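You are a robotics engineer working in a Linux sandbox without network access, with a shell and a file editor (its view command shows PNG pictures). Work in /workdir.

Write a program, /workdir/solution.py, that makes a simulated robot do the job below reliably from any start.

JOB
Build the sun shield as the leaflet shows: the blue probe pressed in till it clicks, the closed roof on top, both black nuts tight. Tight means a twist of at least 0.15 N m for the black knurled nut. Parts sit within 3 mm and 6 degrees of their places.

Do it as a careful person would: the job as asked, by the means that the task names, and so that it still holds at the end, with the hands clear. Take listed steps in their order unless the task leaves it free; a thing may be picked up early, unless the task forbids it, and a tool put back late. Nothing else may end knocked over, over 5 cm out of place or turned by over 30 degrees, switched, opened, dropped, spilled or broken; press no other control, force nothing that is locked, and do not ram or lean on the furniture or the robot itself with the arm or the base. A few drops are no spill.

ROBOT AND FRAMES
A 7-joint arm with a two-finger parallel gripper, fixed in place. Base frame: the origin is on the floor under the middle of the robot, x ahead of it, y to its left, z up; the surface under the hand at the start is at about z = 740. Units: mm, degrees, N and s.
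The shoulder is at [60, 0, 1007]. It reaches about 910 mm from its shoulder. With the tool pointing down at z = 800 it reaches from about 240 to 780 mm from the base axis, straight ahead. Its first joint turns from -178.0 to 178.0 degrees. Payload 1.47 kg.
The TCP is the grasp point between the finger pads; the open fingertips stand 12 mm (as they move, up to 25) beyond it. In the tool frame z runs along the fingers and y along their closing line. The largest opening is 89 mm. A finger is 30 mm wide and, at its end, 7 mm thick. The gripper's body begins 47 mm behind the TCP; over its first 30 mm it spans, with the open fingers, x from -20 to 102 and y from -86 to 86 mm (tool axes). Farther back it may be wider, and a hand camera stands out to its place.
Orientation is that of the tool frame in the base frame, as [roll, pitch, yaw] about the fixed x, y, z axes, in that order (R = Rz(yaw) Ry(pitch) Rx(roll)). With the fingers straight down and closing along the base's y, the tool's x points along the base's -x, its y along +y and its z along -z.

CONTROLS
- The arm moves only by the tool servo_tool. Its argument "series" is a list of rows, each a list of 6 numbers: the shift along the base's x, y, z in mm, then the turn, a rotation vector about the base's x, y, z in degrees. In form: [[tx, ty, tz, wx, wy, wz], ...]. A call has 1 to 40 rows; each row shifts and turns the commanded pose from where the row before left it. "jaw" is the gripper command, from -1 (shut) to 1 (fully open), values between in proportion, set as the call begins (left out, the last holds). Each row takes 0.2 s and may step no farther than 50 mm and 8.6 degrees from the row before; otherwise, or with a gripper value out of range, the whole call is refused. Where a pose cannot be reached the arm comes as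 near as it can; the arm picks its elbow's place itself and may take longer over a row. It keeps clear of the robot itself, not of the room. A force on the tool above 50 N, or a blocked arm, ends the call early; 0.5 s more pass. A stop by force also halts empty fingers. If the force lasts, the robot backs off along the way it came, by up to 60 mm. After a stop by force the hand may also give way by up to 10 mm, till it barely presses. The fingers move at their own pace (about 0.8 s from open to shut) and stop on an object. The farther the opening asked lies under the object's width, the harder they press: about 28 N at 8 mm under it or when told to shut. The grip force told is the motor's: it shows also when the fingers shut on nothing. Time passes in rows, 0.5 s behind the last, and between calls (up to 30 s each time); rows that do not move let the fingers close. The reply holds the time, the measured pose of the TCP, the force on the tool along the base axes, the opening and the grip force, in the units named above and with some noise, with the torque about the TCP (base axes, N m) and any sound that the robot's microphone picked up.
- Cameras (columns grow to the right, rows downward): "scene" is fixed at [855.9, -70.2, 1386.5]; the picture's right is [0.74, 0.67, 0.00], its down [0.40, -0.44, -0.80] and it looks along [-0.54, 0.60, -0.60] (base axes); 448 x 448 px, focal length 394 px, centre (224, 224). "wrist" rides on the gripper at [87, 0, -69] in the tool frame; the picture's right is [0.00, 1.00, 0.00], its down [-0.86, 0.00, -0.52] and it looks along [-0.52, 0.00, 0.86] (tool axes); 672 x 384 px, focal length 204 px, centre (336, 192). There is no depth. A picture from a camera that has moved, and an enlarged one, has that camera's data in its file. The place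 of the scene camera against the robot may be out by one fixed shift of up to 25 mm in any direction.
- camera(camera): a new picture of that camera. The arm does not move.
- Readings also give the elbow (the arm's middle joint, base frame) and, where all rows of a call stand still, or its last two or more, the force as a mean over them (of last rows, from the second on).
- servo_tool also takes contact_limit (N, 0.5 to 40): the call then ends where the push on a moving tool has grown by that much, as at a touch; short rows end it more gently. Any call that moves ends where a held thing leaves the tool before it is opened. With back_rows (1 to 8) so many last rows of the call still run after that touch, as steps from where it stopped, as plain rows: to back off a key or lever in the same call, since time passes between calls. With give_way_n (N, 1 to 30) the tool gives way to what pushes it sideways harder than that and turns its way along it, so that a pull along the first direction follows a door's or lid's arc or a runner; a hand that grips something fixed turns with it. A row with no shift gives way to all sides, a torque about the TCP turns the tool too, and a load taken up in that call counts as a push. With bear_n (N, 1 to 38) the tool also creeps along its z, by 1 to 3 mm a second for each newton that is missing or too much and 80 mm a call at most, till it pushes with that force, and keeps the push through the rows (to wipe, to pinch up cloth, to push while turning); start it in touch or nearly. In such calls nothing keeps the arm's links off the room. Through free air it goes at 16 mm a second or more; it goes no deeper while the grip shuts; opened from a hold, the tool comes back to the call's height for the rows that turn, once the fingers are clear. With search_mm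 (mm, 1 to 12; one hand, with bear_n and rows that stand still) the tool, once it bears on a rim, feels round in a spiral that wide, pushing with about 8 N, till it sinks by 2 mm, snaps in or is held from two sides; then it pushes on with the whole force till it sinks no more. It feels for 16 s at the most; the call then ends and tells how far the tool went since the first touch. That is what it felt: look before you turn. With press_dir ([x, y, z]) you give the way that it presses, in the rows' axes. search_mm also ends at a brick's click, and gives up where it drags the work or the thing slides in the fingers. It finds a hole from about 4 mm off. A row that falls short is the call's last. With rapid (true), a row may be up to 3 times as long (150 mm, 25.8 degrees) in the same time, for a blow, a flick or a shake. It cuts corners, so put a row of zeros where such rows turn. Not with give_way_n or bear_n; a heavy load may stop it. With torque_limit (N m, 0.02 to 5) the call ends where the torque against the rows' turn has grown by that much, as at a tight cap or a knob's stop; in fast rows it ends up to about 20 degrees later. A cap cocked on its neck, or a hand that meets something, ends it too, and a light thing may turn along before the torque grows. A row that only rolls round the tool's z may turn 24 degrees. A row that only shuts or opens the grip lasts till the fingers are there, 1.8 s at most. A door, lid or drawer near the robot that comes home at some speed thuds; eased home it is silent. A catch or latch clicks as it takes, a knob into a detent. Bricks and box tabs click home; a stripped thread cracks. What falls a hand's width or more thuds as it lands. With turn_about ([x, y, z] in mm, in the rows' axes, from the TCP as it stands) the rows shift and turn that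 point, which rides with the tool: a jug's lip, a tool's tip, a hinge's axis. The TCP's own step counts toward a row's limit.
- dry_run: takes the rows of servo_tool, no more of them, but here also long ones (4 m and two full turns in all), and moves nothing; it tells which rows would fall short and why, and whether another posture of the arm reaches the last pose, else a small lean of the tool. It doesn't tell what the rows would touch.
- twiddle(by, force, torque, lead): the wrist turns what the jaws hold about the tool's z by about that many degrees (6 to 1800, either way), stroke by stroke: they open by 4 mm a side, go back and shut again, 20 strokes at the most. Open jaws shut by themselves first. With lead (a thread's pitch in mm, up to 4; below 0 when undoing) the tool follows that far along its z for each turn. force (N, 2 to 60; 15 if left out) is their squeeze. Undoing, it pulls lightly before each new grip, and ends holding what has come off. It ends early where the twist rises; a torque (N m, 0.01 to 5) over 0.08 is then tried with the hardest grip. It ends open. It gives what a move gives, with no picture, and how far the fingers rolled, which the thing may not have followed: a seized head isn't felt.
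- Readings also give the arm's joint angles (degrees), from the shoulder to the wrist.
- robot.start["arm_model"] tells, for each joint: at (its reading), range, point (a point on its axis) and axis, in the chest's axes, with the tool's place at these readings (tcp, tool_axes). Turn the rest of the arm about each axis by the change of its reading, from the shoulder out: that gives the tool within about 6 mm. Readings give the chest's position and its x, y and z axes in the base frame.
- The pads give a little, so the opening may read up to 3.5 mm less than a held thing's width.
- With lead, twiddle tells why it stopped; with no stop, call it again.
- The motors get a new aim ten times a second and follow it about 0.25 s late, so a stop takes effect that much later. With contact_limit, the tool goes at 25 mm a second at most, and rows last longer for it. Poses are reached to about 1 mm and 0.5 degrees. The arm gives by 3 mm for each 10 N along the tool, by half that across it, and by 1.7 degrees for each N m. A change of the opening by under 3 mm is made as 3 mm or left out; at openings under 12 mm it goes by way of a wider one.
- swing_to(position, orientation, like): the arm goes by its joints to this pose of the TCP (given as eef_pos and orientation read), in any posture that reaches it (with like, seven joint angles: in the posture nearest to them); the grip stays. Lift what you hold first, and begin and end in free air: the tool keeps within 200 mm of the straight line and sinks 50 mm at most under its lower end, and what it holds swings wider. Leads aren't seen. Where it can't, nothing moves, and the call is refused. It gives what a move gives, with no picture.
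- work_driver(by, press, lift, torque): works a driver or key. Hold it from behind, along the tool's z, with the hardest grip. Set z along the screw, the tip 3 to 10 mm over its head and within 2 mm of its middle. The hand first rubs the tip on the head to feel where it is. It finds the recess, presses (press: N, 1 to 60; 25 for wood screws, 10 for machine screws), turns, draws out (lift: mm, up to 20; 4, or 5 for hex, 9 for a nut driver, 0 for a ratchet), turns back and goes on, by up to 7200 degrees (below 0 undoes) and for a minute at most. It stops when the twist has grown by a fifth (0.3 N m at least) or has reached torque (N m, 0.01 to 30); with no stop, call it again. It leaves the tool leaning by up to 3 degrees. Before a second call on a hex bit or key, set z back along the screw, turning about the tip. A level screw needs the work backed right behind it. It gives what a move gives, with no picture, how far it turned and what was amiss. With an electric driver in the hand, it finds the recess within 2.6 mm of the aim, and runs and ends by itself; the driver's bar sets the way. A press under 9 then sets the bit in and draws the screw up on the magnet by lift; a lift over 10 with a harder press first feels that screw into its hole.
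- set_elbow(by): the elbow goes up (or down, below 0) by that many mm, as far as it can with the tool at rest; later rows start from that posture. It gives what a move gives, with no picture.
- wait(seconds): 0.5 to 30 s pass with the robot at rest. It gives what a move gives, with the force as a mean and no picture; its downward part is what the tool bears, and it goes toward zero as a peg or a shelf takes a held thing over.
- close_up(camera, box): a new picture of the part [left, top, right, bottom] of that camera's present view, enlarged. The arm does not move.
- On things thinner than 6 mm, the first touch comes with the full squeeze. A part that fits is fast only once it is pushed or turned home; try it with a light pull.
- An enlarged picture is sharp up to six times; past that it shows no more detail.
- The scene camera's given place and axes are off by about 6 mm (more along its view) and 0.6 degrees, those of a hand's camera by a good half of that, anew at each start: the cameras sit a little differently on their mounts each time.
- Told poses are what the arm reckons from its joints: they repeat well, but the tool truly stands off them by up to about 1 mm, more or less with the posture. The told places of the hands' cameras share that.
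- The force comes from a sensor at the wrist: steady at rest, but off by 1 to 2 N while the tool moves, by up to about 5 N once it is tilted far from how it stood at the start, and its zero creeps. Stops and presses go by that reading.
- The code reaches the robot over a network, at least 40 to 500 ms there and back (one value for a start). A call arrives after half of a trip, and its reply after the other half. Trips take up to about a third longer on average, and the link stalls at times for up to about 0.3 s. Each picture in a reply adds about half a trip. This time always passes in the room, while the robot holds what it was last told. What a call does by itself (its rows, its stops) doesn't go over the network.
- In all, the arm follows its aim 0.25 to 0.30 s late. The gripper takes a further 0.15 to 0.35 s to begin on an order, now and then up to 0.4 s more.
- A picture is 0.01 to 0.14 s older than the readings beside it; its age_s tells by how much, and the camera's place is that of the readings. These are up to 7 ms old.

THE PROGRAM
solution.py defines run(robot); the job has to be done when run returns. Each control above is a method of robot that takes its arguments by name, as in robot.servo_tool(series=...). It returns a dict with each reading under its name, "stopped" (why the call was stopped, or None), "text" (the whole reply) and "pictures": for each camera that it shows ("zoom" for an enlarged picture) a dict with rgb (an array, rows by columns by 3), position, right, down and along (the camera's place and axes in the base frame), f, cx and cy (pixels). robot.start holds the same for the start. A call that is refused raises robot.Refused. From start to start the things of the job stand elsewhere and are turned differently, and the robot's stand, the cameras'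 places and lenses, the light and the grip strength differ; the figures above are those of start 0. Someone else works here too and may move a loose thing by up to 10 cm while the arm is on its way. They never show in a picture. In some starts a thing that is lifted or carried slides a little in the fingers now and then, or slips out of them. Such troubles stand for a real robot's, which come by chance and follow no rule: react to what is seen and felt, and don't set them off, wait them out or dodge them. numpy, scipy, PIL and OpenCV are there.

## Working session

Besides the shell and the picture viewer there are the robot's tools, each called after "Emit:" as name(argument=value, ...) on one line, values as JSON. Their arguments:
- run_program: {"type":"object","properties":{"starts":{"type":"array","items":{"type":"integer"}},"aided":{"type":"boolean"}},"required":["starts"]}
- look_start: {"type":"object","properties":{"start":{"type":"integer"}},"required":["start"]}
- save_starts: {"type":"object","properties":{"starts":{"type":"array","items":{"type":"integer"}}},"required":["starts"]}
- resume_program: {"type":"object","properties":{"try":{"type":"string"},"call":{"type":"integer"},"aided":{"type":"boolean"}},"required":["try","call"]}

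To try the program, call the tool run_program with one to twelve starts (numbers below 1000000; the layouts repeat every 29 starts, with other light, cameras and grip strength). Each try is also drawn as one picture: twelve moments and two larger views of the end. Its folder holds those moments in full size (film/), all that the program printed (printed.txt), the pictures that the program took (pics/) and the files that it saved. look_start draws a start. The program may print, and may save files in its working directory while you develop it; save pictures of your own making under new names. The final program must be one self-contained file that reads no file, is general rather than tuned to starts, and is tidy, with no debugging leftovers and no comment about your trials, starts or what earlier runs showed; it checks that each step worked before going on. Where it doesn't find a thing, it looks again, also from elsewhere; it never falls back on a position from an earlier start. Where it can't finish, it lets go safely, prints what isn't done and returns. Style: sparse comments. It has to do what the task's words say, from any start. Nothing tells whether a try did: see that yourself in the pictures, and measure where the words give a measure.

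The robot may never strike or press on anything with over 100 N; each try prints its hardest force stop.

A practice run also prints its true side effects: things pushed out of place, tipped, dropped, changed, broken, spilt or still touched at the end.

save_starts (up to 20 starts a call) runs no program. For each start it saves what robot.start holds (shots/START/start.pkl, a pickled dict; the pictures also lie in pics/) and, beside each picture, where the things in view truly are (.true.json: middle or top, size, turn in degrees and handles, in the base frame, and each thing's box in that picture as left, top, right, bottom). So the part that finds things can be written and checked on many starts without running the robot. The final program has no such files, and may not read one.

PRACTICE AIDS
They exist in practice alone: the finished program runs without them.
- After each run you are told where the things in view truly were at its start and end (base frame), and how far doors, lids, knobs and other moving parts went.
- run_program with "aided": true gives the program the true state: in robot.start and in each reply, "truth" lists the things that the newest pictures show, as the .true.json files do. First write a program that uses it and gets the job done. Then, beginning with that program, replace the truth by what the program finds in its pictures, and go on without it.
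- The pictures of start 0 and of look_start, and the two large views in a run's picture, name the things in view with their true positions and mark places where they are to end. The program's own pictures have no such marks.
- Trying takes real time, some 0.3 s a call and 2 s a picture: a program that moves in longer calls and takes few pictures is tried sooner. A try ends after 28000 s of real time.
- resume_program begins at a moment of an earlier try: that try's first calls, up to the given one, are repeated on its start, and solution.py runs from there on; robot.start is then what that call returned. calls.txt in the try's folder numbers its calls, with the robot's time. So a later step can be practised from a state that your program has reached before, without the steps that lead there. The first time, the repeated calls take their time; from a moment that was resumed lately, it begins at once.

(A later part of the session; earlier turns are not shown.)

```bash
cd /workdir && cat src/10_head.py src/20_view.py src/30_fit.py
```

```text
"""Builds the sun shield: probe, three louvre rings, roof and two nuts."""
from collections import namedtuple
from contextlib import suppress
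from functools import cached_property, lru_cache, partial
from itertools import islice, product

import cv2
import numpy as np
from scipy.ndimage import gaussian_filter1d, map_coordinates
from scipy.optimize import least_squares
from scipy.spatial.transform import Rotation

X, Y, Z = np.eye(3)

# Part dimensions in mm; heights are above the bench.
BASE_R, BASE_H = 58.0, 14.0
PLATE_H, SOCKET_H, ROD_H = 46.0, 57.0, 130.0
ROD_X = 30.0
SHELL_H = 18.0
NUT_R, NUT_H, BOSS_H = 12.6, 14.0, 4.2
PROBE_R, PLUG_END, CAP_END = 7.5, 20.0, 27.0
PROBE_HOME = SOCKET_H + 10.5
ROOF_TOP = PLATE_H + 4 * SHELL_H
PITCH, PUSH = 0.7, 30.0
BITE, TIGHT, BEAR = 0.13, 0.28, 8.0

SAFE_H, LOW_H, HOVER, SPARE, SHOVE = 205.0, 28.0, 45.0, 9.0, 48.0
TILTS = (0, 12, -12, 22, -22, 32, 45, 55)
ATTEMPTS = 8
# Shifts along and across the line of the rods, and turns, to try when a part does not go in.
SEARCH = [(0, 0, 0), (0, 0, 0), (0, 1.1, 0), (0, -1.1, 0), (1.1, 0, 0), (-1.1, 0, 0), (0, 0, 1.2), (0, 0, -1.2),
          (1.4, 1.4, 0), (-1.4, -1.4, 0), (1.4, -1.4, 0), (-1.4, 1.4, 0)]
# How far a held part may have slid down in the fingers, and tipped.
SLIDES = [(0, 0), (4, -2), (8, -5), (12, -8), (16, -12), (4, 4), (8, 6), (0, -8), (0, 8)]


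class Retry(Exception):
    """This attempt at a step failed, and the step may be tried again."""


class GiveUp(Exception):
    """The job cannot be finished."""


def unit(v):
    return v / np.linalg.norm(v, axis=-1, keepdims=True)


def wrap(a):
    return (a + 180) % 360 - 180


def bearing(v):
    return np.degrees(np.arctan2(v[1], v[0]))


def heading(a):
    return np.array([np.cos(np.radians(a)), np.sin(np.radians(a)), 0.0])


def rot(w):
    return Rotation.from_rotvec(w, degrees=True).as_matrix()


def rotvec(R):
    return Rotation.from_matrix(R).as_rotvec(degrees=True)


def attitude(head, tilt=0.0):
    """Fingers down, camera towards `head`; a positive tilt swings the fingers that way too."""
    return Rotation.from_euler('ZYX', [head, -tilt, 180], degrees=True).as_matrix()


def tip_reach(opening):
    """How far the fingertips stand beyond the TCP; they swing on 55 mm links."""
    return np.sqrt(55.0 ** 2 - (opening / 2 - 9.0) ** 2) - 30.05


class Pose:
    def __init__(self, p, R=np.eye(3)):
        self.p, self.R = np.array(p, float), R

    def __call__(self, points):
        return np.asarray(points, float) @ self.R.T + self.p

    def __matmul__(self, other):
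        return Pose(self(other.p), self.R @ other.R)

    def inv(self):
        return Pose(-self.p @ self.R, self.R.T)

    def shifted(self, d):
        return Pose(self.p + d, self.R)

    def nudged(self, x):
        return self @ Pose(x[:3], rot(x[3:]))

    @property
    def yaw(self):
        return bearing(self.R[:, 0])


def flat(p, yaw):
    return Pose(p, rot(yaw * Z))


def between(start, end):
    turn = rotvec(end.R @ start.R.T)
    return [Pose(start.p + t * (end.p - start.p), rot(t * turn) @ start.R) for t in np.linspace(0, 1, 9)]


class View:
    """A picture, its camera's pose, and colour maps that tell the parts from the wood."""

    def __init__(self, picture, cam):
        self.cam, self.f = cam, picture['f']
        self.centre = np.array([picture['cx'], picture['cy']]) - 0.5
        self.rgb = picture['rgb'].astype(np.float32)
        r, g, b = np.moveaxis(self.rgb, 2, 0)
        self.channels = {'light': b, 'dark': -r, 'blue': b - r, 'grey': 2 * (b - g)}

    def pixels(self, points, cam=None):
        cam = cam or self.cam
        d = (points - cam.p) @ cam.R
        return self.centre + self.f * d[..., :2] / np.maximum(d[..., 2:], 1.0)

    def inside(self, q, margin=3):
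        h, w = self.rgb.shape[:2]
        return (q[..., 0] > margin) & (q[..., 0] < w - 1 - margin) & (q[..., 1] > margin) & (q[..., 1] < h - 1 - margin)

    def sample(self, image, points):
        q = self.pixels(points).astype(np.float32)
        return cv2.remap(image, q[..., 0], q[..., 1], cv2.INTER_LINEAR)

    @cached_property
    def classes(self):
        """Maps stacked in the order of WOOD, WHITE, DARK, BLUE (soft masks), REDNESS and SHADE."""
        r, g, b = np.moveaxis(cv2.GaussianBlur(self.rgb, (0, 0), 0.7) + 6, 2, 0)
        yellow, red = np.log(g / b), np.log(r / g)
        bench = (yellow > 0.12) & (red < 0.17) & (g > 70)
        tone, level = (np.median(yellow[bench]), np.median(g[bench])) if bench.mean() > 0.01 else (0.22, 160)

        def ramp(v, lo, hi):
            return np.clip((v - lo) / (hi - lo), 0, 1)

        wood = ramp(yellow, tone - 0.17, tone - 0.09)
        blue = ramp(np.log(b / r), 0.45, 0.7) * ramp(-yellow, 0.2, 0.35)
        white = (1 - wood) * ramp(b / min(level, 215), 0.7, 0.95) * (1 - blue)
        dark = (1 - wood) * ramp(g / level, 0.85, 0.65) * ramp(red, 0.35, 0.2) * (1 - blue)
        return np.dstack([wood, white, dark, blue, red, np.log(g / level)]).astype(np.float32)


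WOOD, WHITE, DARK, BLUE, REDNESS, SHADE = range(6)


class TopMap:
    """A view's colour classes, projected on the level plane through `centre`."""

    def __init__(self, view, centre, radius, cell=1.5):
        self.centre, self.cell = np.array(centre, float), cell
        axis = np.arange(-radius, radius + cell / 2, cell)
        self.points = np.dstack([*np.meshgrid(axis, axis), np.zeros((len(axis),) * 2)]) + self.centre
        self.seen = view.inside(view.pixels(self.points), 0)
        self.maps = view.sample(view.classes, self.points) * self.seen[..., None]

    def mean(self, layer, region, size, yaw=0):
        """Mean of a class over region(x, y), for the region laid at every cell."""
        axis = np.arange(-int(size / self.cell), int(size / self.cell) + 1) * self.cell
        x, y = np.meshgrid(axis, axis)
        c, s, _ = heading(yaw)
        kernel = region(c * x + s * y, c * y - s * x).astype(np.float32)
        return cv2.filter2D(self.maps[..., layer], -1, kernel / kernel.sum(), borderType=cv2.BORDER_CONSTANT)

    def band(self, layer, inner, outer):
        return self.mean(layer, lambda x, y: (np.hypot(x, y) >= inner) & (np.hypot(x, y) <= outer), outer)

    def peaks(self, score, floor, apart):
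        score = score.copy()
        while score.max() > floor:
            cell = np.unravel_index(score.argmax(), score.shape)
            yield cell, self.points[cell], score[cell]
            score[np.linalg.norm(self.points - self.points[cell], axis=2) < apart] = -1


def box_distance(x, y, a, b, r):
    """Signed distance from a rectangle of half sides a, b with corners of radius r."""
    u, v = np.abs(x) - a + r, np.abs(y) - b + r
    return np.hypot(np.maximum(u, 0), np.maximum(v, 0)) + np.minimum(np.maximum(u, v), 0) - r


Part = namedtuple('Part', 'kind pose score')


def spot_stands(view, centre, radius):
    top = TopMap(view, centre + BASE_H * Z, radius, 3.0)
    score = np.minimum(top.band(DARK, 35, 55) + 0.25, top.band(WOOD, 63, 74) + 0.1) - top.band(WOOD, 0, 52)
    for _, p, s in top.peaks(score, 0.75, 100):
        plate = TopMap(view, p + (PLATE_H - BASE_H) * Z, 60)
        middle = (len(plate.points) // 2,) * 2
        fits = {yaw: plate.mean(DARK, lambda x, y: abs(box_distance(x, y, 43, 25, 12) - 6) < 4, 55, yaw)[middle]
                - plate.mean(DARK, lambda x, y: abs(box_distance(x, y, 43, 25, 12) + 6) < 4, 55, yaw)[middle]
                for yaw in range(-90, 90, 5)}
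        yield Part('stand', flat(p - BASE_H * Z, max(fits, key=fits.get)), s)


def spot_shells(view, centre, radius):
    top = TopMap(view, centre + 10 * Z, radius, 2.0)

    def body(x, y):
        return (box_distance(x, y, 46, 28, 14) < -2) & (np.hypot(x, y) > 19)

    def border(x, y):
        return abs(box_distance(x, y, 46, 28, 14) - 6) < 3

    yaws = np.arange(-90, 90, 5)
    scores = np.array([top.mean(WHITE, body, 56, a) - top.mean(WHITE, border, 64, a) for a in yaws])
    closed = top.band(WHITE, 0, 9)
    for cell, p, s in top.peaks(scores.max(0), 0.72, 50):
        yaw = yaws[scores[(slice(None), *cell)].argmax()]
        yield Part('roof' if closed[cell] > 0.6 else 'ring', flat(p - 10 * Z, yaw), s)


def spot_nuts(view, centre, radius):
    top = TopMap(view, centre + 9 * Z, radius, 1.0)
    on_side = np.max([top.mean(DARK, lambda x, y: (abs(x) < 10) & (abs(y) < 4.5), 12, yaw) for yaw in range(0, 180, 30)], 0)
    score = np.maximum(top.band(DARK, 3, 11) - top.band(DARK, 16, 21), on_side + top.band(WOOD, 15, 22) - 1.1)
    score -= 2 * top.band(BLUE, 0, 21)
    score[top.band(WOOD, 16, 24) < 0.35] = 0
    for _, p, s in top.peaks(score, 0.64, 20):
        yield Part('nut', flat(p - 9 * Z, 0), s)


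def spot_probes(view, centre, radius):
    """The probe's frame lies in the middle of its blue body, with z towards the grey cap."""
    top = TopMap(view, centre + PROBE_R * Z, radius, 1.0)
    cap_only = top.band(WOOD, 12, 19) - top.band(WOOD, 0, 5) - top.band(DARK, 0, 4)
    score = np.maximum(top.band(BLUE, 0, 8) - 2 * top.band(BLUE, 17, 26), cap_only - 0.35)
    score[top.band(WOOD, 14, 30) < 0.3] = 0
    for _, p, s in top.peaks(score, 0.45, 30):
        near = TopMap(view, p, 36, 1.0)
        middle = (len(near.points) // 2,) * 2
        fits = {yaw: 1.5 * near.mean(BLUE, lambda x, y: (abs(x) < 10) & (abs(y) < 7), 14, yaw)[middle]
                - near.mean(WOOD, lambda x, y: (abs(x - 18) < 6) & (abs(y) < 5), 26, yaw)[middle]
                + near.mean(WOOD, lambda x, y: (abs(x + 17) < 5) & (abs(y) < 7), 26, yaw)[middle] / 2
                for yaw in range(-180, 180, 6)}
        yield Part('probe', Pose(p, rot(max(fits, key=fits.get) * Z) @ rot(90 * Y)), s)


class Ground(TopMap):
    """What is bare bench round a place, and what stands on it."""

    def __init__(self, view, centre, radius):
        super().__init__(view, centre + 13 * Z, radius, 2.0)
        wood, redness = self.maps[..., WOOD] > 0.5, self.band(REDNESS, 0, 2)
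        tone = np.percentile(redness[wood], 15) if wood.any() else 0
        sure = (wood & (redness < tone + 0.07) & (self.band(SHADE, 0, 4) > -0.3)).astype(np.uint8)
        sure = cv2.morphologyEx(sure, cv2.MORPH_OPEN, np.ones((7, 7)))
        top = np.zeros_like(sure)
        patches = [c for c in cv2.findContours(sure, cv2.RETR_EXTERNAL, cv2.CHAIN_APPROX_SIMPLE)[0]
                   if cv2.contourArea(c) > 0.02 * sure.size]
        if patches:
            cv2.fillConvexPoly(top, cv2.convexHull(np.vstack(patches)), 1)
        self.eye, self.top = view.cam.p, top
        self.bare = top & (wood & (redness < tone + 0.13) & ~self.wooden_blocks())
        self.survey()

    def survey(self):
        """Maps the distance to the bench's edge (shore), to clutter (gap), to either (room) and to bare bench (inland)."""
        def depth(mask, border):
            return self.cell * cv2.distanceTransform(np.pad(mask, 1, constant_values=border), cv2.DIST_L2, 5)[1:-1, 1:-1]

        self.clutter = cv2.erode(self.top, np.ones((5, 5))) & (1 - self.bare)
        self.shore, self.gap = depth(self.top, 0), depth(1 - self.clutter, 1)
        self.room, self.inland = depth(self.bare, 0), depth(1 - self.bare, 1)

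    def vacate(self, points):
        """Frees the place that a part, given by points in it, has left."""
        rays = points - self.eye
        seen = self.eye + rays * (self.centre[2] - self.eye[2]) / rays[:, 2:]
        patch = cv2.fillConvexPoly(np.zeros_like(self.top), cv2.convexHull(self.cells(seen)), 1)
        self.bare |= self.top & cv2.dilate(patch, np.ones((7, 7)))
        self.survey()

    def wooden_blocks(self):
        """The probe holder has the bench's colour, and gives itself away by its dark hole."""
        blocks = np.zeros(self.seen.shape, bool)
        score = (self.band(SHADE, 8, 15) - self.band(SHADE, 0, 3)) * (self.band(WOOD, 0, 17) > 0.9)
        for cell, p, _ in self.peaks(score, 0.3, 30):
            contrast = {yaw: (self.mean(SHADE, lambda x, y: abs(box_distance(x, y, 20, 20, 0) + 2.5) < 2, 36, yaw)
                              - self.mean(SHADE, lambda x, y: abs(box_distance(x, y, 20, 20, 0) - 2.5) < 2, 36, yaw))[cell]
                        for yaw in range(0, 90, 6)}
            local = flat(p, max(contrast, key=contrast.get)).inv()(self.points)
            blocks |= box_distance(local[..., 0], local[..., 1], 21, 21, 0) < 0
        return blocks

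    def cells(self, points):
        cells = np.rint((points[:, :2] - self.points[0, 0, :2]) / self.cell)
        return np.clip(cells, 0, len(self.points) - 1).astype(np.int32)

    def at(self, image, points):
        """A map's values under some points."""
        column, row = self.cells(points).T
        return image[row, column]


# A shape maps the camera's place, in the part's frame, to the edges that show from there.
# Across an edge, its channel falls in the direction of the normal.
Edge = namedtuple('Edge', 'points tangents normals channel')


def circle(radius, z, count=40, x=0.0):
    a = (np.arange(count) + 0.5) * 2 * np.pi / count
    normals = np.c_[np.cos(a), np.sin(a), 0 * a]
    return radius * normals + [x, 0, z], np.cross(Z, normals), normals


def line(start, end, normal, count):
    start, end = np.array(start, float), np.array(end, float)
    return np.linspace(start, end, count), np.tile(unit(end - start), (count, 1)), np.tile(normal, (count, 1))


def sides(a, b, corner, z):
    """The straight parts of a rounded rectangle."""
    lines = [line([corner - a, s * b, z], [a - corner, s * b, z], s * Y, 24) for s in (1, -1)]
    lines += [line([s * a, corner - b, z], [s * a, b - corner, z], s * X, 14) for s in (1, -1)]
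    return [np.vstack(column) for column in zip(*lines)]


def rim(curve, upper, lower, eye, channel):
    """Where a curve is outline; the faces that meet in it slope up by `upper` and `lower` degrees."""
    points, tangents, out = curve
    a, b = (out * np.cos(np.radians(s)) + Z * np.sin(np.radians(s)) for s in (upper, lower))
    keep = (np.sum((eye - points) * a, 1) > 0) != (np.sum((eye - points) * b, 1) > 0)
    return Edge(points[keep], tangents[keep], (a + b)[keep], channel)


def flanks(radius, low, high, eye, channel, count=14):
    spread = np.degrees(np.arccos(min(1.0, radius / max(np.hypot(eye[0], eye[1]), 1e-6))))
    normals = [heading(bearing(eye) + s * spread) for s in (1, -1)]
    return [Edge(*line(radius * n + low * Z, radius * n + high * Z, n, count), channel) for n in normals]


def bore(radius, z, x=0.0):
    points, tangents, out = circle(radius, z, 28, x)
    return Edge(points, tangents, -out, 'light')


def base_shape(eye):
    return [rim(circle(BASE_R - 0.15, BASE_H, 120), 50, 0, eye, 'dark')]


def covered_base_shape(top):
    """The base's rim, but for what a stack of height `top` hides."""
    def shape(eye):
        edge, = base_shape(eye)
        x, y, _ = (edge.points + (eye - edge.points) * (top - 9 - BASE_H) / (eye[2] - BASE_H)).T
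        keep = box_distance(x, y, 46, 28, 14) > 1.5
        return [Edge(edge.points[keep], edge.tangents[keep], edge.normals[keep], edge.channel)]

    return shape


def plate_shape(eye):
    return [rim(sides(43.1, 25.1, 15, PLATE_H), 90, 0, eye, 'light')]


def stand_shape(eye):
    socket = [rim(circle(8.95, SOCKET_H), 90, 0, eye, 'dark'), rim(circle(8.95, PLATE_H), 0, -90, eye, 'dark')]
    return base_shape(eye) + plate_shape(eye) + socket


def finger_shape(opening):
    tip, half = tip_reach(opening), opening / 2
    edges = [line([14, s * (half + 2.5), tip - 0.9], [14, s * (half + 5), tip - 0.9], Z, 12) for s in (1, -1)]
    edges += [line([15, s * (half + 7.3), tip - 8], [15, s * (half + 7.3), tip - 4], s * Y, 12) for s in (1, -1)]
    return lambda eye: [Edge(*e, 'dark') for e in edges]


def roof_shape(eye):
    if eye[2] < 0:
        points, tangents, out = sides(44.15, 26.1, 14, 0)
        return [Edge(*sides(46.05, 28, 16, 0), 'light'), Edge(points, tangents, -out, 'light')]
    return [rim(sides(46.05, 28, 16, 9), 50, 0, eye, 'light'), rim(sides(41.4, 23.4, 13, 14), 90, 50, eye, 'light'),
            rim(sides(46.05, 28, 16, 0), 0, -90, eye, 'grey'), bore(2.43, SHELL_H, ROD_X), bore(2.43, SHELL_H, -ROD_X)]


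def ring_shape(eye):
    return roof_shape(eye) + [bore(15.7, 14)]


def nut_shape(eye):
    """The knurl, and the bore, the boss's countersink or the boss, whichever shows."""
    edges = [rim(circle(NUT_R, NUT_H, 60), 90, 0, eye, 'dark'), rim(circle(NUT_R, BOSS_H, 60), 0, -90, eye, 'dark'),
             *flanks(NUT_R, 6, 12, eye, 'dark', 6)]
    if abs(unit(eye)[2]) > 0.5:
        return edges + [bore(2.27, NUT_H) if eye[2] > 0 else bore(3.2, 0)]
    return edges + [rim(circle(7.7, 0), 0, -90, eye, 'dark'), *flanks(7.7, 1, 3, eye, 'dark', 3)]


def shoulder_shape(eye):
    """The probe from above: the tip of the cap, and the blue ring round it as far as the cap leaves it free."""
    points, tangents, out = circle(1, 0)
    free = out @ unit(eye) > -0.05
    return [Edge(*circle(3.8, CAP_END), 'light'),
            *(Edge(r * points[free] + 10 * Z, tangents[free], s * out[free], 'blue') for r, s in ((PROBE_R, 1), (6.05, -1)))]


def probe_shape(eye):
    if unit(eye)[2] > 0.9:
        return shoulder_shape(eye)
    return [*flanks(PROBE_R - 0.05, -9, 9, eye, 'blue'), rim(circle(PROBE_R, -10), 0, -90, eye, 'blue'),
            *flanks(6.05, 14, 22, eye, 'grey', 10), rim(circle(3.8, CAP_END), 90, 30, eye, 'grey'),
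            rim(circle(6.05, 23.6), 30, 0, eye, 'grey')]


def held_probe_shape(eye):
    """Between the dark pads, only the cap and the two ends of the blue body show."""
    points, tangents, out = circle(6.05, 11)
    near = out @ eye > 0.3 * np.hypot(eye[0], eye[1])
    return [*flanks(6.05, 14, 22, eye, 'light', 10), rim(circle(3.8, CAP_END), 90, 30, eye, 'light'),
            rim(circle(6.05, 23.6), 30, 0, eye, 'light'), rim(circle(PROBE_R, -10), 0, -90, eye, 'blue'),
            Edge(points[near], tangents[near], 0 * out[near] + Z, 'blue')]


def trace_edge(view, cam, pose, edge, reach):
    """Finds an edge within `reach` mm; gives model points, found pixels and normals in mm per pixel."""
    points = pose(edge.points)
    at = view.pixels(points, cam)
    along = view.pixels(pose(edge.points + 0.01 * edge.tangents), cam) - at + 1e-9
    along = unit(along)
    across = np.c_[along[:, 1], -along[:, 0]]
    across *= np.sign(np.sum((view.pixels(pose(edge.points + 0.01 * edge.normals), cam) - at) * across, 1))[:, None]
    scale = view.f / np.maximum((points - cam.p) @ cam.R[:, 2], 20)
    span = max(3, int(reach * np.median(scale)))
    steps = np.arange(-span - 2, span + 2.1, 0.5)
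    profile = 0
    for offset in (-1.5, 0, 1.5):
        q = (at + offset * along)[:, None] + steps[:, None] * across[:, None]
        profile = profile + map_coordinates(view.channels[edge.channel], [q[..., 1], q[..., 0]],
                                            order=1, mode='nearest') / 3
    fall = -2 * gaussian_filter1d(profile, 2.0, axis=1, order=1, mode='nearest')
    i = np.argmax((fall * np.exp(-0.5 * (steps / span) ** 2))[:, 4:-4], 1) + 4
    row = np.arange(len(at))
    for _ in range(2):
        i = np.clip(i + (fall[row, i + 1] > fall[row, i]) - (fall[row, i - 1] > fall[row, i]), 2, len(steps) - 3)
    before, peak, after = fall[row, i - 1], fall[row, i], fall[row, i + 1]
    found = at + (steps[i] + 0.25 * (before - after) / np.minimum(before - 2 * peak + after, -1e-6))[:, None] * across
    good = (peak > 2) & (peak >= before) & (peak >= after) & view.inside(found)
    return edge.points[good], found[good], (across / scale[:, None])[good]


def adjust(scene, slack, reaches):
    """Fits the unknowns x of scene(x), a list of (view, camera, pose, shape), to the pictures' edges.

    `slack` is how far each unknown may be expected to stray. Gives x and the share of edges that match.
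    """
    slack = np.array(slack, float)
    x = np.zeros(len(slack))
    for reach in reaches:
        traces, total = [], 0
        for view, cam, pose, shape in scene(x):
            edges = [e for e in shape(pose.inv()(cam.p)) if len(e.points)]
            total += sum(len(e.points) for e in edges)
            traces.append([np.vstack(c) for c in zip(*(trace_edge(view, cam, pose, e, reach) for e in edges))])

        def misses(x):
            return np.concatenate([np.sum((view.pixels(pose(points), cam) - found) * across, 1)
                                   for (view, cam, pose, _), (points, found, across) in zip(scene(x), traces)])

        soft = max(reach / 5, 0.15)

        def cost(x):
            miss = misses(x)
            return np.r_[np.sign(miss) * soft * np.sqrt(np.log1p((miss / soft) ** 2)), 0.5 * x / slack]

        x = least_squares(cost, x, x_scale=slack, max_nfev=15).x
    return x, np.sum(np.abs(misses(x)) < 0.45) / total


def fit(view, shape, pose, slack, reaches=(5, 2.5, 1.2, 0.7)):
    x, match = adjust(lambda x: [(view, view.cam, pose.nudged(x), shape)], slack, reaches)
    return pose.nudged(x), match


def fit_lying(view, shape, pose, turn=6):
    """Fits a part that lies on the bench: it can only shift and turn in that plane."""
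    def moved(x):
        return Pose(pose.p + [x[0], x[1], 0], rot(x[2] * Z) @ pose.R)

    x, match = adjust(lambda x: [(view, view.cam, moved(x), shape)], [5, 5, turn], (6, 3, 1.5, 0.7))
    return moved(x), match


def fit_perched(view, shape, pose):
    """Fits a part that may rest on something, raised and tipped."""
    seeds = [Pose(pose.p + lift * Z, rot(tip) @ pose.R)
             for lift in (5, 16) for tip in (0 * X, 13 * X, -13 * X, 13 * Y, -13 * Y)]
    found, match = max((fit(view, shape, seed, [6, 6, 8, 8, 8, 6], (8, 5, 2.5, 1.2, 0.7)) for seed in seeds),
                       key=lambda result: result[1])
    plausible = -1 < found.p[2] - pose.p[2] < 30 and (found.R @ pose.R.T)[2, 2] > 0.85
    return found, match * plausible


def fit_shell(shape, view, guess):
    """Fits a ring or a roof that lies the right way up, or that has fallen on its back."""
    upright, upturned = (fit_lying(view, shape, pose) for pose in (guess, guess @ Pose(SHELL_H * Z, rot(180 * X))))
    return upturned if upturned[1] > max(upright[1], 0.7) else upright


def fit_nut(view, guess):
    """Fits a nut that stands upright, or that has fallen on its head or its side."""
    pose = fit_lying(view, nut_shape, guess)[0]
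    head, match = fit_lying(view, nut_shape, Pose(pose(NUT_H * Z), rot(180 * X)))
    sunk, face = (np.median(view.sample(view.channels['light'], head(circle(r, 0)[0])[None])) for r in (2.85, 5.5))
    if match > 0.55 and sunk < 0.8 * face:
        return head, match
    pose, match = fit_lying(view, nut_shape, pose)
    upright = Pose(pose.p), match
    if match > 0.7:
        return upright
    seeds = (Pose(guess.p + 12 * Z - 8 * heading(a), rot(a * Z) @ rot(90 * Y)) for a in range(0, 360, 30))
    return max([upright, *(fit_lying(view, nut_shape, seed) for seed in seeds)], key=lambda result: result[1])


def fit_probe(view, guess):
    """Fits a probe that lies on its side, or that has landed on its plug and shows a blue ring from above."""
    results = [fit_lying(view, probe_shape, guess)]
    top = TopMap(view, guess.p + (PLUG_END + 10 - PROBE_R) * Z, 30, 0.5)
    for _, p, _ in top.peaks(top.band(BLUE, 6, 8) - top.band(BLUE, 0, 5), 0.28, 60):
        results.append(fit_lying(view, probe_shape, Pose(p - 10 * Z), 0.01))
    return max(results, key=lambda result: result[1])


def fit_turn(view, shape, pose):
    """Finds the heading of an oblong part whose place is known, trying the expected one first."""
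    results = []
    for turn in sorted(range(-80, 91, 10), key=abs):
        found, match = fit_lying(view, shape, flat(pose.p, pose.yaw + turn))
        results.append((match, found.yaw))
        if match > 0.45:
            break
    return max(results)[::-1]
```

```bash
cd /workdir && cat src/40_arm.py src/45_grip.py
```

```text
class Arm:
    """Checked moves, with a model of the joints to choose postures."""

    def __init__(self, robot):
        self.robot = robot
        model = robot.start['arm_model']
        chest = np.array(robot.start['chest position'])
        self.zero = np.array(model['at'])
        self.low, self.high = (np.array(model['range']) + [6, -6]).T
        self.low[2:4], self.high[2] = (-40, 36), 40  # keeps the elbow up, and from locking straight
        self.points, self.axes = np.array(model['point']) + chest, unit(np.array(model['axis']))
        self.home = Pose(np.array(model['tcp']) + chest, Rotation.from_matrix(np.array(model['tool_axes']).T).as_matrix())
        self.clicks = 0
        self.read(robot.start)
        self.aim, self.idle = self.tool, self.force

    def read(self, reply):
        self.reply = reply
        self.tool = Pose(reply['eef_pos'], Rotation.from_euler('xyz', reply['orientation'], degrees=True).as_matrix())
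        self.force = np.array(reply.get('mean force', reply['ft_force']))
        self.width = reply['grip_width']
        self.clicks += any(line.startswith('heard') and ('snap' in line or 'click' in line)
                            for line in reply['text'].splitlines())
        if 'left the tool' in reply['text']:
            self.aim = self.tool
            raise Retry('it slipped out of the fingers')
        return reply

    def laden(self):
        return self.width > 5 and self.reply['finger_force'] > 8

    def forward(self, angles):
        chain, joints = Pose(np.zeros(3)), []
        for R, point in zip(rot(self.axes * (angles - self.zero)[:, None]), self.points):
            joints.append(chain(point))
            chain = chain @ Pose(point - R @ point, R)
        return chain @ self.home, np.array(joints)

    def side(self, p):
        return bearing(p - self.points[0])

    def posture(self, goal):
        """Joint angles for a pose with the elbow up, or None if it is out of reach."""
        side = self.side(goal(-200 * Z))
        lean = np.degrees(np.arcsin(goal.R[:, 2] @ heading(side)))
        roll = wrap(side - bearing(goal.R[:, 1]) - 90)
        seed = [side, 20, 0, 100, 0, np.clip(60 - 2 * lean, -70, 110), np.clip(roll, -155, 155)]

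        def error(angles):
            tool = self.forward(angles)[0]
            return np.r_[tool.p - goal.p, 3 * rotvec(tool.R @ goal.R.T), 0.02 * angles[2]]

        best = least_squares(error, seed, bounds=(self.low, self.high), max_nfev=50)
        return best.x if np.linalg.norm(best.fun[:6]) < 0.5 else None

    def swing(self, goal):
        """The quick way to a pose, by the joints; it also puts the arm back into a good posture."""
        orientation, angles = Rotation.from_matrix(goal.R).as_euler('xyz', degrees=True), self.posture(goal)
        if angles is None:
            return False
        try:
            self.read(self.robot.swing_to(position=goal.p.tolist(), orientation=orientation.tolist(), like=angles.tolist()))
        except self.robot.Refused:
            return False
        return self.arrived(goal)

    def way(self, start, goal):
        """Evenly spaced poses on the straight way to a pose; the wrist rolls the way that its range allows."""
        before, after = self.reply['joint angles'] if start is self.aim else self.posture(start), self.posture(goal)
        first, last = (Rotation.from_matrix(R).as_euler('ZYX', degrees=True) for R in (start.R, goal.R))
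        turn = wrap(last - first)
        roll = before[4] + before[6] - turn[0] + wrap(self.side(goal.p) - self.side(start.p))
        turn[0] += 360 * np.round((roll - (0 if after is None else after[4] + after[6])) / 360)
        count = 6 * int(np.abs(turn).max() / 100 + np.linalg.norm(goal.p - start.p) / 400 + 1)
        return [Pose(start.p + t * (goal.p - start.p), Rotation.from_euler('ZYX', first + t * turn, degrees=True).as_matrix())
                for t in np.arange(1, count + 1) / count]

    def glide(self, goal, limit=None):
        """The gentle way to a pose; with a `limit` it stops at a touch."""
        return all(self.feel(pose, limit, 12) if limit else self.go(pose, 12) for pose in self.way(self.aim, goal)[5::6])

    def reach(self, goal):
        """Goes to a pose through free air, gently if a part is held. A steep slant is taken on last."""
        first, second = (self.glide, self.swing) if self.laden() else (self.swing, self.glide)
        halfway = between(Pose(goal.p, attitude(goal.yaw)), goal)[4]
        if goal.R[2, 2] > -0.6 and self.posture(halfway) is not None:
            return self.reach(halfway) and (self.swing(goal) or self.glide(goal))
        if first(goal) or second(goal):
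            return True
        upright = Pose(self.aim.p, attitude(self.side(self.aim.p)))
        return (self.swing(upright) or self.glide(upright)) and (first(goal) or second(goal))

    def arrived(self, goal):
        stopped = self.reply['stopped']
        self.aim = self.tool if stopped else goal
        return (not stopped and np.linalg.norm(self.tool.p - goal.p) < 6
                and np.linalg.norm(rotvec(self.tool.R @ goal.R.T)) < 3)

    def rows(self, goal, step):
        shift, turn = goal.p - self.aim.p, rotvec(goal.R @ self.aim.R.T)
        count = int(np.clip(np.ceil(max(np.linalg.norm(shift) / step, np.linalg.norm(turn) / 7)), 1, 40))
        return [(np.r_[shift, turn] / count).tolist()] * count

    def go(self, goal, step=30):
        self.read(self.robot.servo_tool(series=self.rows(goal, step)))
        return self.arrived(goal)

    def move(self, goal, step=30):
        if not self.go(goal, step):
            raise Retry('a move fell short')

    def feel(self, goal, limit, step=5):
        """Moves until something is touched; tells whether the goal was reached freely."""
        start, way = self.aim.p, unit(goal.p - self.aim.p + 1e-9)
        self.read(self.robot.servo_tool(series=self.rows(goal, step), contact_limit=limit))
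        if self.arrived(goal):
            return True
        if 'as much as was asked' in self.reply['text']:
            self.aim = Pose(start + way * ((self.tool.p - start) @ way), goal.R)
        return False

    def settle(self, goal):
        """Moves in free air and takes out what the joints' sticking leaves over."""
        self.move(goal, 10)
        for _ in range(3):
            miss = goal.p - self.tool.p
            if np.linalg.norm(miss[:2]) < 0.5 and abs(miss[2]) < 1:
                break
            self.aim = goal.shifted(-0.6 * miss)
            self.move(goal)

    def lower(self, height, limit):
        """Goes down to `height` or on to something firm, and yields to what pushes from the side."""
        for _ in range(6):
            before = self.tool.p[2]
            if self.feel(Pose(np.r_[self.aim.p[:2], height], self.aim.R), limit, 3):
                return
            self.hold_still()
            side = np.r_[(self.force - self.idle)[:2], 0]
            if np.linalg.norm(side) > 1.2:
                self.move(self.aim.shifted(0.2 * side))
            elif before - self.tool.p[2] < 1:
                return

    def press(self, force, depth):
        """Pushes down by `depth`, or to `force` or a click. A load bends the arm sideways, so it is steered straight."""
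        start, unloaded, tip = self.tool, self.aim, [0, 0, tip_reach(self.width)]
        drift, clicks = np.zeros(3), self.clicks
        for _ in range(24):
            load = self.force - self.idle
            if self.clicks > clicks or load[2] > force or start.p[2] - self.tool.p[2] > depth:
                break
            off = start(tip) - self.tool(tip)
            back = (off - np.clip(off, -0.5, 0.5) + 0.2 * load) * [1, 1, 0]
            drift = (drift + 0.3 * back) * (load[2] > 1.5)
            turn = 0.7 * rotvec(start.R @ self.tool.R.T)
            row = np.r_[0.7 * back + drift - 2 * Z, turn]
            self.read(self.robot.servo_tool(series=[row.tolist()] + [[0.0] * 6] * 3))
            self.aim = Pose(self.aim.p + row[:3], rot(turn) @ self.aim.R)
            if self.reply['stopped']:
                self.aim = self.tool
                return
        if self.force[2] - self.idle[2] > 1.5:
            self.go(Pose(np.r_[unloaded.p[:2], self.tool.p[2]], unloaded.R), 8)

    def tare(self):
        self.hold_still()
        self.idle = self.force

    def hold_still(self, rows=3, **options):
        return self.read(self.robot.servo_tool(series=[[0.0] * 6] * rows, **options))

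    def jaws(self, opening):
        self.hold_still(1, jaw=float(np.clip(opening / 44.5 - 1, -1, 1)))


class Eye:
    """The hand camera, with its true place on the tool."""

    def __init__(self, robot, arm):
        self.robot, self.arm = robot, arm
        picture = robot.start['pictures']['wrist']
        self.told_mount = arm.tool.inv() @ self.told(picture)
        self.mount = self.told_mount
        self.f, self.size = picture['f'], np.array(picture['rgb'].shape[1::-1])

    @staticmethod
    def told(picture):
        axes = np.c_[picture['right'], picture['down'], picture['along']]
        return Pose(picture['position'], Rotation.from_matrix(axes).as_matrix())

    def view(self, picture):
        tool = self.told(picture) @ self.told_mount.inv()
        view = View(picture, tool @ self.mount)
        view.tool = tool
        return view

    def wide(self):
        return self.view(self.robot.camera(camera='wrist')['pictures']['wrist'])

    def close(self, centre, radius):
        """An enlarged picture of the ball round `centre`."""
        d = (self.arm.tool @ self.mount).inv()(centre)
        depth = max(d[2], 30)
        half = self.f * radius * np.hypot(depth, d[1]) / depth ** 2
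        box = self.size * np.clip(2 * half / self.size[1], 1 / 6, 1)
        corner = np.clip(self.size / 2 + self.f * d[:2] / depth - box / 2, 0, self.size - box)
        reply = self.robot.close_up(camera='wrist', box=np.r_[corner, corner + box].tolist())
        return self.view(reply['pictures']['zoom'])

    def facing(self, target, R, distance, slant):
        """The tool pose that sees `target` on a ray `slant` degrees off the tool's z."""
        ray = np.array([-np.sin(np.radians(slant)), 0, np.cos(np.radians(slant))])
        return Pose(target - R @ (self.mount.p + distance * ray), R)


# For each kind of part: how to spot it, its edges, how to fit it whichever way up, its radius and the box round it.
Kind = namedtuple('Kind', 'spot shape tumbled radius box')
SHELL_BOX = [(-46, 46), (-28, 28), (0, SHELL_H)]
KINDS = {'ring': Kind(spot_shells, ring_shape, partial(fit_shell, ring_shape), 54, SHELL_BOX),
         'roof': Kind(spot_shells, roof_shape, partial(fit_shell, roof_shape), 54, SHELL_BOX),
         'nut': Kind(spot_nuts, nut_shape, fit_nut, 18, [(-NUT_R, NUT_R)] * 2 + [(0, NUT_H)]),
         'probe': Kind(spot_probes, probe_shape, fit_probe, 30, [(-PROBE_R, PROBE_R)] * 2 + [(-PLUG_END, CAP_END)])}

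# A grip that is not `ready` for assembly serves to roll the part over through the tool poses in `roll`,
# or else to carry it to a better place on the bench.
Grip = namedtuple('Grip', 'tool width ready cost roll', defaults=[()])


def fill(box):
    return np.reshape(np.meshgrid(*(np.linspace(a, b, int((b - a) / 8) + 2) for a, b in box)), (3, -1)).T


@lru_cache
def hand_points(opening):
    """Points that fill the fingers, linkage, body, camera and wrist, in the tool frame."""
    tip, half = tip_reach(opening), opening / 2
    boxes = [((-15, 15), (half, half + 7), (tip - 41, tip)),
             ((-9, 9), (half + 7, half + 14), (tip - 41, tip - 9)),
             ((-15, 15), (half, half + 19), (tip - 60, tip - 41)),
             ((-15, 15), (0, 56 + 0.35 * opening), (-70, -40)),
             ((-21, 29), (0, 52), (-80, -47)),
             ((-58, 40), (0, 52), (-140, -80)),
             ((40, 108), (0, 22), (-125, -66)),
             ((-58, -50), (0, 52), (-280, -140))]
    points = np.vstack([fill(box) for box in boxes])
    return np.vstack([points, points * [1, -1, 1]])


def pinch(point, floor, head, tilt, width, inset):
    """The tool pose that closes round `point`, the pads' lowest corner `inset` beside it and at height `floor`."""
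    R, lean = attitude(head, tilt), np.sign(tilt)
    corner = np.r_[(point - lean * inset * heading(head))[:2], floor]
    return Pose(corner - R @ [-15 * lean, 0, tip_reach(width)], R)


def fallen_nut_grips(pose, floor):
    """A nut on its head is rolled on to its side, and from there on to its boss."""
    on_side = pose.R[2, 2] > -0.5
    knurl = pose((NUT_H + BOSS_H) / 2 * Z)
    for head in bearing(pose.R[:, 2]) + np.arange(0, 360, 90 if on_side else 15):
        facing = heading(head) @ pose.R[:, 2]
        if facing < -0.5 or not on_side:
            roll = [pinch(knurl, floor + 1.2, head, tilt, 24, 18 * (tilt < 0)) for tilt in (35, 15, 0, -28)]
            yield Grip(pinch(knurl, floor + 0.8, head, 55, 24, 4 * on_side), 24, False, 0, roll)
        width = NUT_H if on_side and abs(facing) < 0.5 else 24
        for tilt in TILTS:
            yield Grip(pinch(knurl, floor + 1.5, head, tilt, width, 4 * (tilt < 40)), width, False, 30 + abs(tilt))


def flip_grip(pose, floor, head):
    """A shell on its back is taken near one end and swung over, until it topples the right way up."""
    tool = pinch(pose.p, floor + 4, head, 62, 56, 20)
    body = (tool.inv() @ pose)(fill(SHELL_BOX))
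    attitudes = [attitude(head, tilt) for tilt in (35, 10, -20, -50)]
    return Grip(tool, 56, False, 0, [Pose(np.r_[pose.p[:2], floor - (body @ R[2]).min()], R) for R in attitudes])


def grips(kind, pose, floor):
    if kind == 'nut' and pose.R[2, 2] < 0.5:
        yield from fallen_nut_grips(pose, floor)
    elif kind == 'nut':
        for head in range(0, 360, 15):
            for tilt in TILTS:
                ready = -20 < tilt < 40
                tool = pinch(pose.p, floor + (2 if tilt else 4), head, tilt, 24, 5)
                yield Grip(tool, 24, ready, abs(tilt) + 20 * (not ready))
    elif kind == 'probe' and pose.R[2, 2] > 0.9:
        for head, tilt in product(range(0, 360, 15), (62, *TILTS)):
            ready = tilt > 50
            yield Grip(pinch(pose.p, floor + 7, head, tilt, 15, 7), 15, ready, 62 - tilt if ready else 30 + abs(tilt))
    elif kind == 'probe':
        cap = bearing(pose.R[:, 2])
        yield Grip(pinch(pose.p, floor + 1.5, cap, -28, 15, 13), 15, True, 0)
        for tilt in TILTS:
            for head in (cap, cap + 180):
                yield Grip(pinch(pose.p, floor + 1.5, head, tilt, 15, 5), 15, False, 20 + abs(tilt))
                yield Grip(pinch(pose(3.5 * Z), floor + 1.5, head + 90, tilt, 47, 4), 47, False, 35 + abs(tilt))
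    else:
        for head in (pose.yaw, pose.yaw + 180):
            if pose.R[2, 2] < 0:
                yield flip_grip(pose, floor, head)
            else:
                # Off centre, so that the gripper's body fits between the rods.
                yield Grip(pinch(pose.p - 4.5 * heading(head), floor + 2, head, 0, 56, 0), 56, True, 0)
            for tilt in TILTS:
                for shift in (0, -18, 18, -32, 32):
                    tool = pinch(pose.p + shift * heading(head), floor + 1.5, head, tilt, 56, 4)
                    yield Grip(tool, 56, False, 20 + abs(tilt) + abs(shift) / 2)
```

```bash
cd /workdir && cat src/50_bench.py
```

```text
class Bench:
    """Moves over the bench and finds things on it."""

    def __init__(self, robot):
        self.robot = robot
        self.arm = Arm(robot)
        self.eye = Eye(robot, self.arm)
        self.level = 740.0
        self.stand = None
        self.plugged, self.stacked = False, 0
        self.ground = None

    def note(self, *a):
        print(self.arm.reply['t'], *a, file=self.robot.out, flush=True)

    def point(self, p, height=0.0):
        return np.array([p[0], p[1], self.level + height])

    def above(self, pose):
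        """The pose lifted to the safe height, and drawn in as far as the arm's reach demands."""
        height = max(pose.p[2] - self.level, SAFE_H + 55 * (pose.R[2, 2] > -0.6))
        for pull in (0, 12, 24, 40):
            lifted = Pose(self.point(pose.p - pull * heading(self.arm.side(pose.p)), height), pose.R)
            if self.arm.posture(lifted) is not None:
                return lifted
        return None

    def rise(self):
        arm = self.arm
        for count in range(4):
            # Close to the robot's body, a slanted hand only gets up if it turns upright.
            R = attitude(arm.aim.yaw) if count > 1 and arm.tool.p[2] > self.level + 90 else arm.aim.R
            top = self.above(Pose(arm.aim.p, R)) or Pose(self.point(arm.aim.p, SAFE_H), R)
            if arm.tool.p[2] > top.p[2] - 8:
                return
            if np.linalg.norm((top.p - arm.aim.p)[:2]) > 1:
                arm.go(arm.aim.shifted(25 * Z))
            arm.go(top, 25)
        if arm.tool.p[2] < self.level + SAFE_H - 30:
            raise Retry('the hand cannot rise')

    def travel(self, goal):
        """Goes to a pose by way of the safe height, gently if a part is held, and comes down with care."""
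        arm = self.arm
        self.rise()
        top = self.above(goal)
        if top is None:
            raise Retry('a place is out of reach')
        if not arm.reach(top):
            raise Retry('the arm was stopped on its way')
        if np.linalg.norm(top.p - goal.p) > 1 and not arm.feel(goal, 6):
            raise Retry('the hand met something on its way down')

    def clearance(self, points):
        """The least distance of some points from the stand and what is built on it; the low base needs less margin."""
        x, y, z = self.stand.inv()(points).T
        rod = np.hypot(np.abs(x) - ROD_X, y) - (NUT_R if self.stacked == 4 else 2)
        solids = [(np.hypot(x, y) - BASE_R + 3, BASE_H - 3), (rod, ROD_H + 2 * (self.stacked == 4)),
                  (box_distance(x, y, 46, 28, 14), PLATE_H + self.stacked * SHELL_H),
                  (np.hypot(x, y) - 9, PROBE_HOME + CAP_END if self.plugged else SOCKET_H)]
        return min(np.maximum(distance, z - top).min() for distance, top in solids)

    def easy(self, tool):
        """Whether the arm reaches a pose with its wrist bent and clear of the robot's body."""
        angles = self.arm.posture(tool)
        return angles is not None and abs(angles[5]) > 15 and angles[3] < 169

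    def workable(self, tool, hand):
        """Whether the hand can come down to a pose, clear of the stand."""
        hover = tool.shifted(HOVER * Z)
        if not (self.clearance(tool(hand)) > 6 and self.easy(tool) and self.easy(hover)):
            return False
        top = self.above(hover)
        return top is not None and self.clearance(Pose((top.p + hover.p) / 2, tool.R)(hand)) > 6

    def look_down(self, p, distance):
        """Puts the camera over a place, or as near to that as the arm reaches."""
        for tilt in (16, 26, 36, 46):
            goal = self.eye.facing(self.point(p), attitude(self.arm.side(p), tilt), distance, 16)
            goal.p[2] = max(goal.p[2], self.level + SAFE_H)
            if self.arm.posture(goal) is not None:
                return self.travel(goal)
        raise Retry('a viewpoint is out of reach')

    def find_stand(self):
        side = self.arm.side(self.arm.tool.p)
        for offset in (0, -35, 35, -70, 70, 0):
            self.travel(Pose(self.point(450 * heading(side + offset), 360), attitude(side + offset, 15)))
            view = self.eye.wide()
            for guess in spot_stands(view, self.point(view.cam.p), 600):
                try:
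                    if np.linalg.norm(guess.pose.p[:2]) < 800:
                        return self.calibrate(guess.pose.p)
                except Retry as trouble:
                    print(f'Looking for the stand: {trouble}.')
        raise GiveUp('the stand was not found')

    def calibrate(self, place):
        """Finds the stand and the camera's true mounting together, from views all round."""
        arm, eye = self.arm, self.eye
        side = arm.side(place)
        self.travel(eye.facing(place, attitude(side), 300, 5))
        stand = next(spot_stands(eye.close(place, 130), place, 90), None)
        if stand is None:
            raise Retry('it is not where it seemed to be')
        stand = stand.pose
        out, left = heading(side), heading(side + 90)
        over = stand(SAFE_H * Z) - 40 * out
        views, fingers = [], []
        arm.jaws(20)
        for shift, turn, tilt in ((0, 0, 0), (-90 * left, 0, 0), (-40 * left, -90, 0), (70 * out, -125, 0),
                                  (70 * out, 125, 0), (40 * left, 90, 0), (90 * left, 0, 0), (-50 * out, 0, 20)):
            self.travel(Pose(over + shift, attitude(side + turn, tilt)))
            views.append(eye.close(stand(30 * Z), 62))
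            if abs(turn) >= 90:
                view = eye.close(arm.tool([12, 0, 20]), 14)
                behind = view.sample(view.classes, view.tool([[[14, y, 32] for y in range(-24, 25, 4)]]))
                if behind[..., DARK].mean() < 0.1:
                    fingers.append((view, finger_shape(arm.width)))

        def scene(x):
            mount, pose = eye.told_mount.nudged(x[:6]), stand.nudged(np.r_[x[6:9], 0, 0, x[9]])
            return ([(v, v.tool @ mount, pose, stand_shape) for v in views]
                    + [(v, v.tool @ mount, v.tool, shape) for v, shape in fingers])

        x, match = adjust(scene, [3, 3, 5, 0.2, 0.2, 0.2, 20, 20, 20, 10], (10, 7, 4, 2, 1.2, 0.8))
        self.note('calibrate', x, match, len(fingers))
        if match < 0.55:
            raise Retry('the views of it do not agree')
        eye.mount = eye.told_mount.nudged(x[:6])
        self.stand = stand.nudged(np.r_[x[6:9], 0, 0, x[9]])
        self.level = self.stand.p[2]
        self.note('stand', self.stand.p, self.stand.yaw)

    def shell_seat(self, index):
        return self.stand.shifted((PLATE_H + index * SHELL_H) * Z)

    def fit_base(self, view, guess):
        return fit_lying(view, covered_base_shape(PLATE_H + self.stacked * SHELL_H), guess)

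    def check_stand(self):
        stand, match = self.fit_base(self.eye.close(self.stand(30 * Z), 62), self.stand)
        self.note('check', self.stand.inv()(stand.p), match)
        if match < 0.2 or np.linalg.norm(stand.p - self.stand.p) > 3:
            raise Retry('the stand has moved')

    def recover_stand(self):
        self.look_down(self.stand.p, 420)
        view = self.eye.wide()
        guesses = list(spot_shells(view, self.shell_seat(self.stacked - 1).p, 160)) if self.stacked else []
        for guess in guesses + list(spot_stands(view, self.stand.p, 160)):
            stand = Pose(self.point(guess.pose.p), self.stand.R)
            stand, match = self.fit_base(self.eye.close(stand(30 * Z), 70), stand)
            self.note('recover', stand.p, stand.yaw, match)
            if match > 0.3:
                self.stand = Pose(stand.p, self.stand.R)
                return
        raise Retry('the stand is out of sight')

    def view_stand(self, head):
        """Looks down on the loose stand, and follows it if it has shifted."""
        for _ in range(3):
            self.travel(self.eye.facing(self.stand.p, attitude(head, 4), 300, 4))
            view = self.eye.close(self.stand(60 * Z), 62)
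            stand, match = self.fit_base(view, self.stand)
            shift = np.linalg.norm(stand.p - self.stand.p)
            self.note('track', self.stand.inv()(stand.p), match)
            if match < (0.2 if shift < 1.5 else 0.4):
                self.recover_stand()
                continue
            self.stand = Pose(stand.p, self.stand.R)
            if shift < 4:
                return view
        raise Retry('the stand cannot be made out')

    def track_stand(self, head):
        """Measures the stand again: its round base tells the place, and its top tells the heading."""
        view = self.view_stand(head)
        if self.stacked:
            shape, top, play = roof_shape, self.shell_seat(self.stacked - 1), 0.6
        else:
            shape, top, play = plate_shape, self.stand, 0
        yaw, match = fit_turn(view, shape, top)
        self.note('   top', wrap(yaw - self.stand.yaw), match)
        if match < 0.3:
            raise Retry('the top of the stand cannot be made out')
        self.stand = flat(self.stand.p, yaw - np.clip(wrap(yaw - self.stand.yaw), -play, play))

    def candidates(self, kind):
        """Yields what looks like a loose part of a kind, from one viewpoint after another."""
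        out, left = heading(self.arm.side(self.stand.p)), heading(self.arm.side(self.stand.p) + 90)
        for shift in (0 * out, 130 * out, 220 * left, -140 * left, -110 * out, 400 * left - 100 * out):
            self.look_down(self.stand.p + shift, 420)
            view = self.eye.wide()
            self.ground = Ground(view, self.stand.p + shift, 420)
            parts = [p for p in KINDS[kind].spot(view, self.stand.p + shift, 420) if p.kind == kind]
            parts = [(np.linalg.norm((p.pose.p - self.stand.p)[:2]), p) for p in parts]
            for distance, part in sorted(parts, key=lambda entry: entry[0] + 2000 * max(0.85 - entry[1].score, 0)):
                on_bench = self.ground.at(self.ground.inland, part.pose.p[None])[0] < KINDS[kind].radius + 10
                if on_bench and distance > 50 and np.linalg.norm((part.pose.p - self.arm.points[0])[:2]) < 880:
                    yield part

    def search(self, kind):
        """Gives a loose part, a map of its neighbourhood, and whether it lies so that it can be gripped."""
        doubtful = []
        for guess in self.candidates(kind):
            self.look_down(guess.pose.p, 295)
            part, view = self.locate(guess, 0.55, first=True), self.eye.wide()
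            ground = Ground(view, self.point(guess.pose.p), 150)
            if part:
                return part, ground, True
            guess = next((p for p in KINDS[kind].spot(view, self.point(guess.pose.p), 110)
                          if p.kind == kind and np.linalg.norm((p.pose.p - guess.pose.p)[:2]) < 30), None)
            if guess is None:
                continue
            view = self.eye.close(guess.pose(10 * Z), KINDS[kind].radius + 14)
            pose, match = fit_perched(view, KINDS[kind].shape, guess.pose)
            self.note('perched', kind, pose.p, rotvec(pose.R @ guess.pose.R.T), match, guess.score)
            # A shell on its back looks like one that floats level, lower than anything that could bear it.
            on_its_back = kind in ('ring', 'roof') and pose.R[2, 2] > 0.99 and 8 < pose.p[2] - self.level < 12.5
            if match < 0.6:
                doubtful.append((guess, ground, False))
            elif not on_its_back:
                return Part(kind, pose, match), ground, True
        if not doubtful:
            raise GiveUp(f'no usable {kind} was found')
        return max(doubtful, key=lambda entry: entry[0].score)

    def locate(self, part, floor, first=False):
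        """Measures a loose part from close by; the first look also tells which way up it is."""
        kind = KINDS[part.kind]
        view = self.eye.close(part.pose(5 * Z), kind.radius + 8)
        if first:
            pose, match = kind.tumbled(view, part.pose)
            if np.linalg.norm((pose.p - self.stand.p)[:2]) < BASE_R - 2:
                pose, match = kind.tumbled(view, part.pose.shifted(BASE_H * Z))
        else:
            round_from_above = part.kind in ('nut', 'probe') and abs(part.pose.R[2, 2]) > 0.9
            pose, match = fit_lying(view, kind.shape, part.pose, 0.01 if round_from_above else 6)
        self.note('locate', part.kind, pose.p, pose.p - part.pose.p, pose.R[:, 2], match)
        self.robot.log[-1]['fit'] = (part.kind, pose.p, pose.R)
        return Part(part.kind, pose, match) if match > floor else None
```

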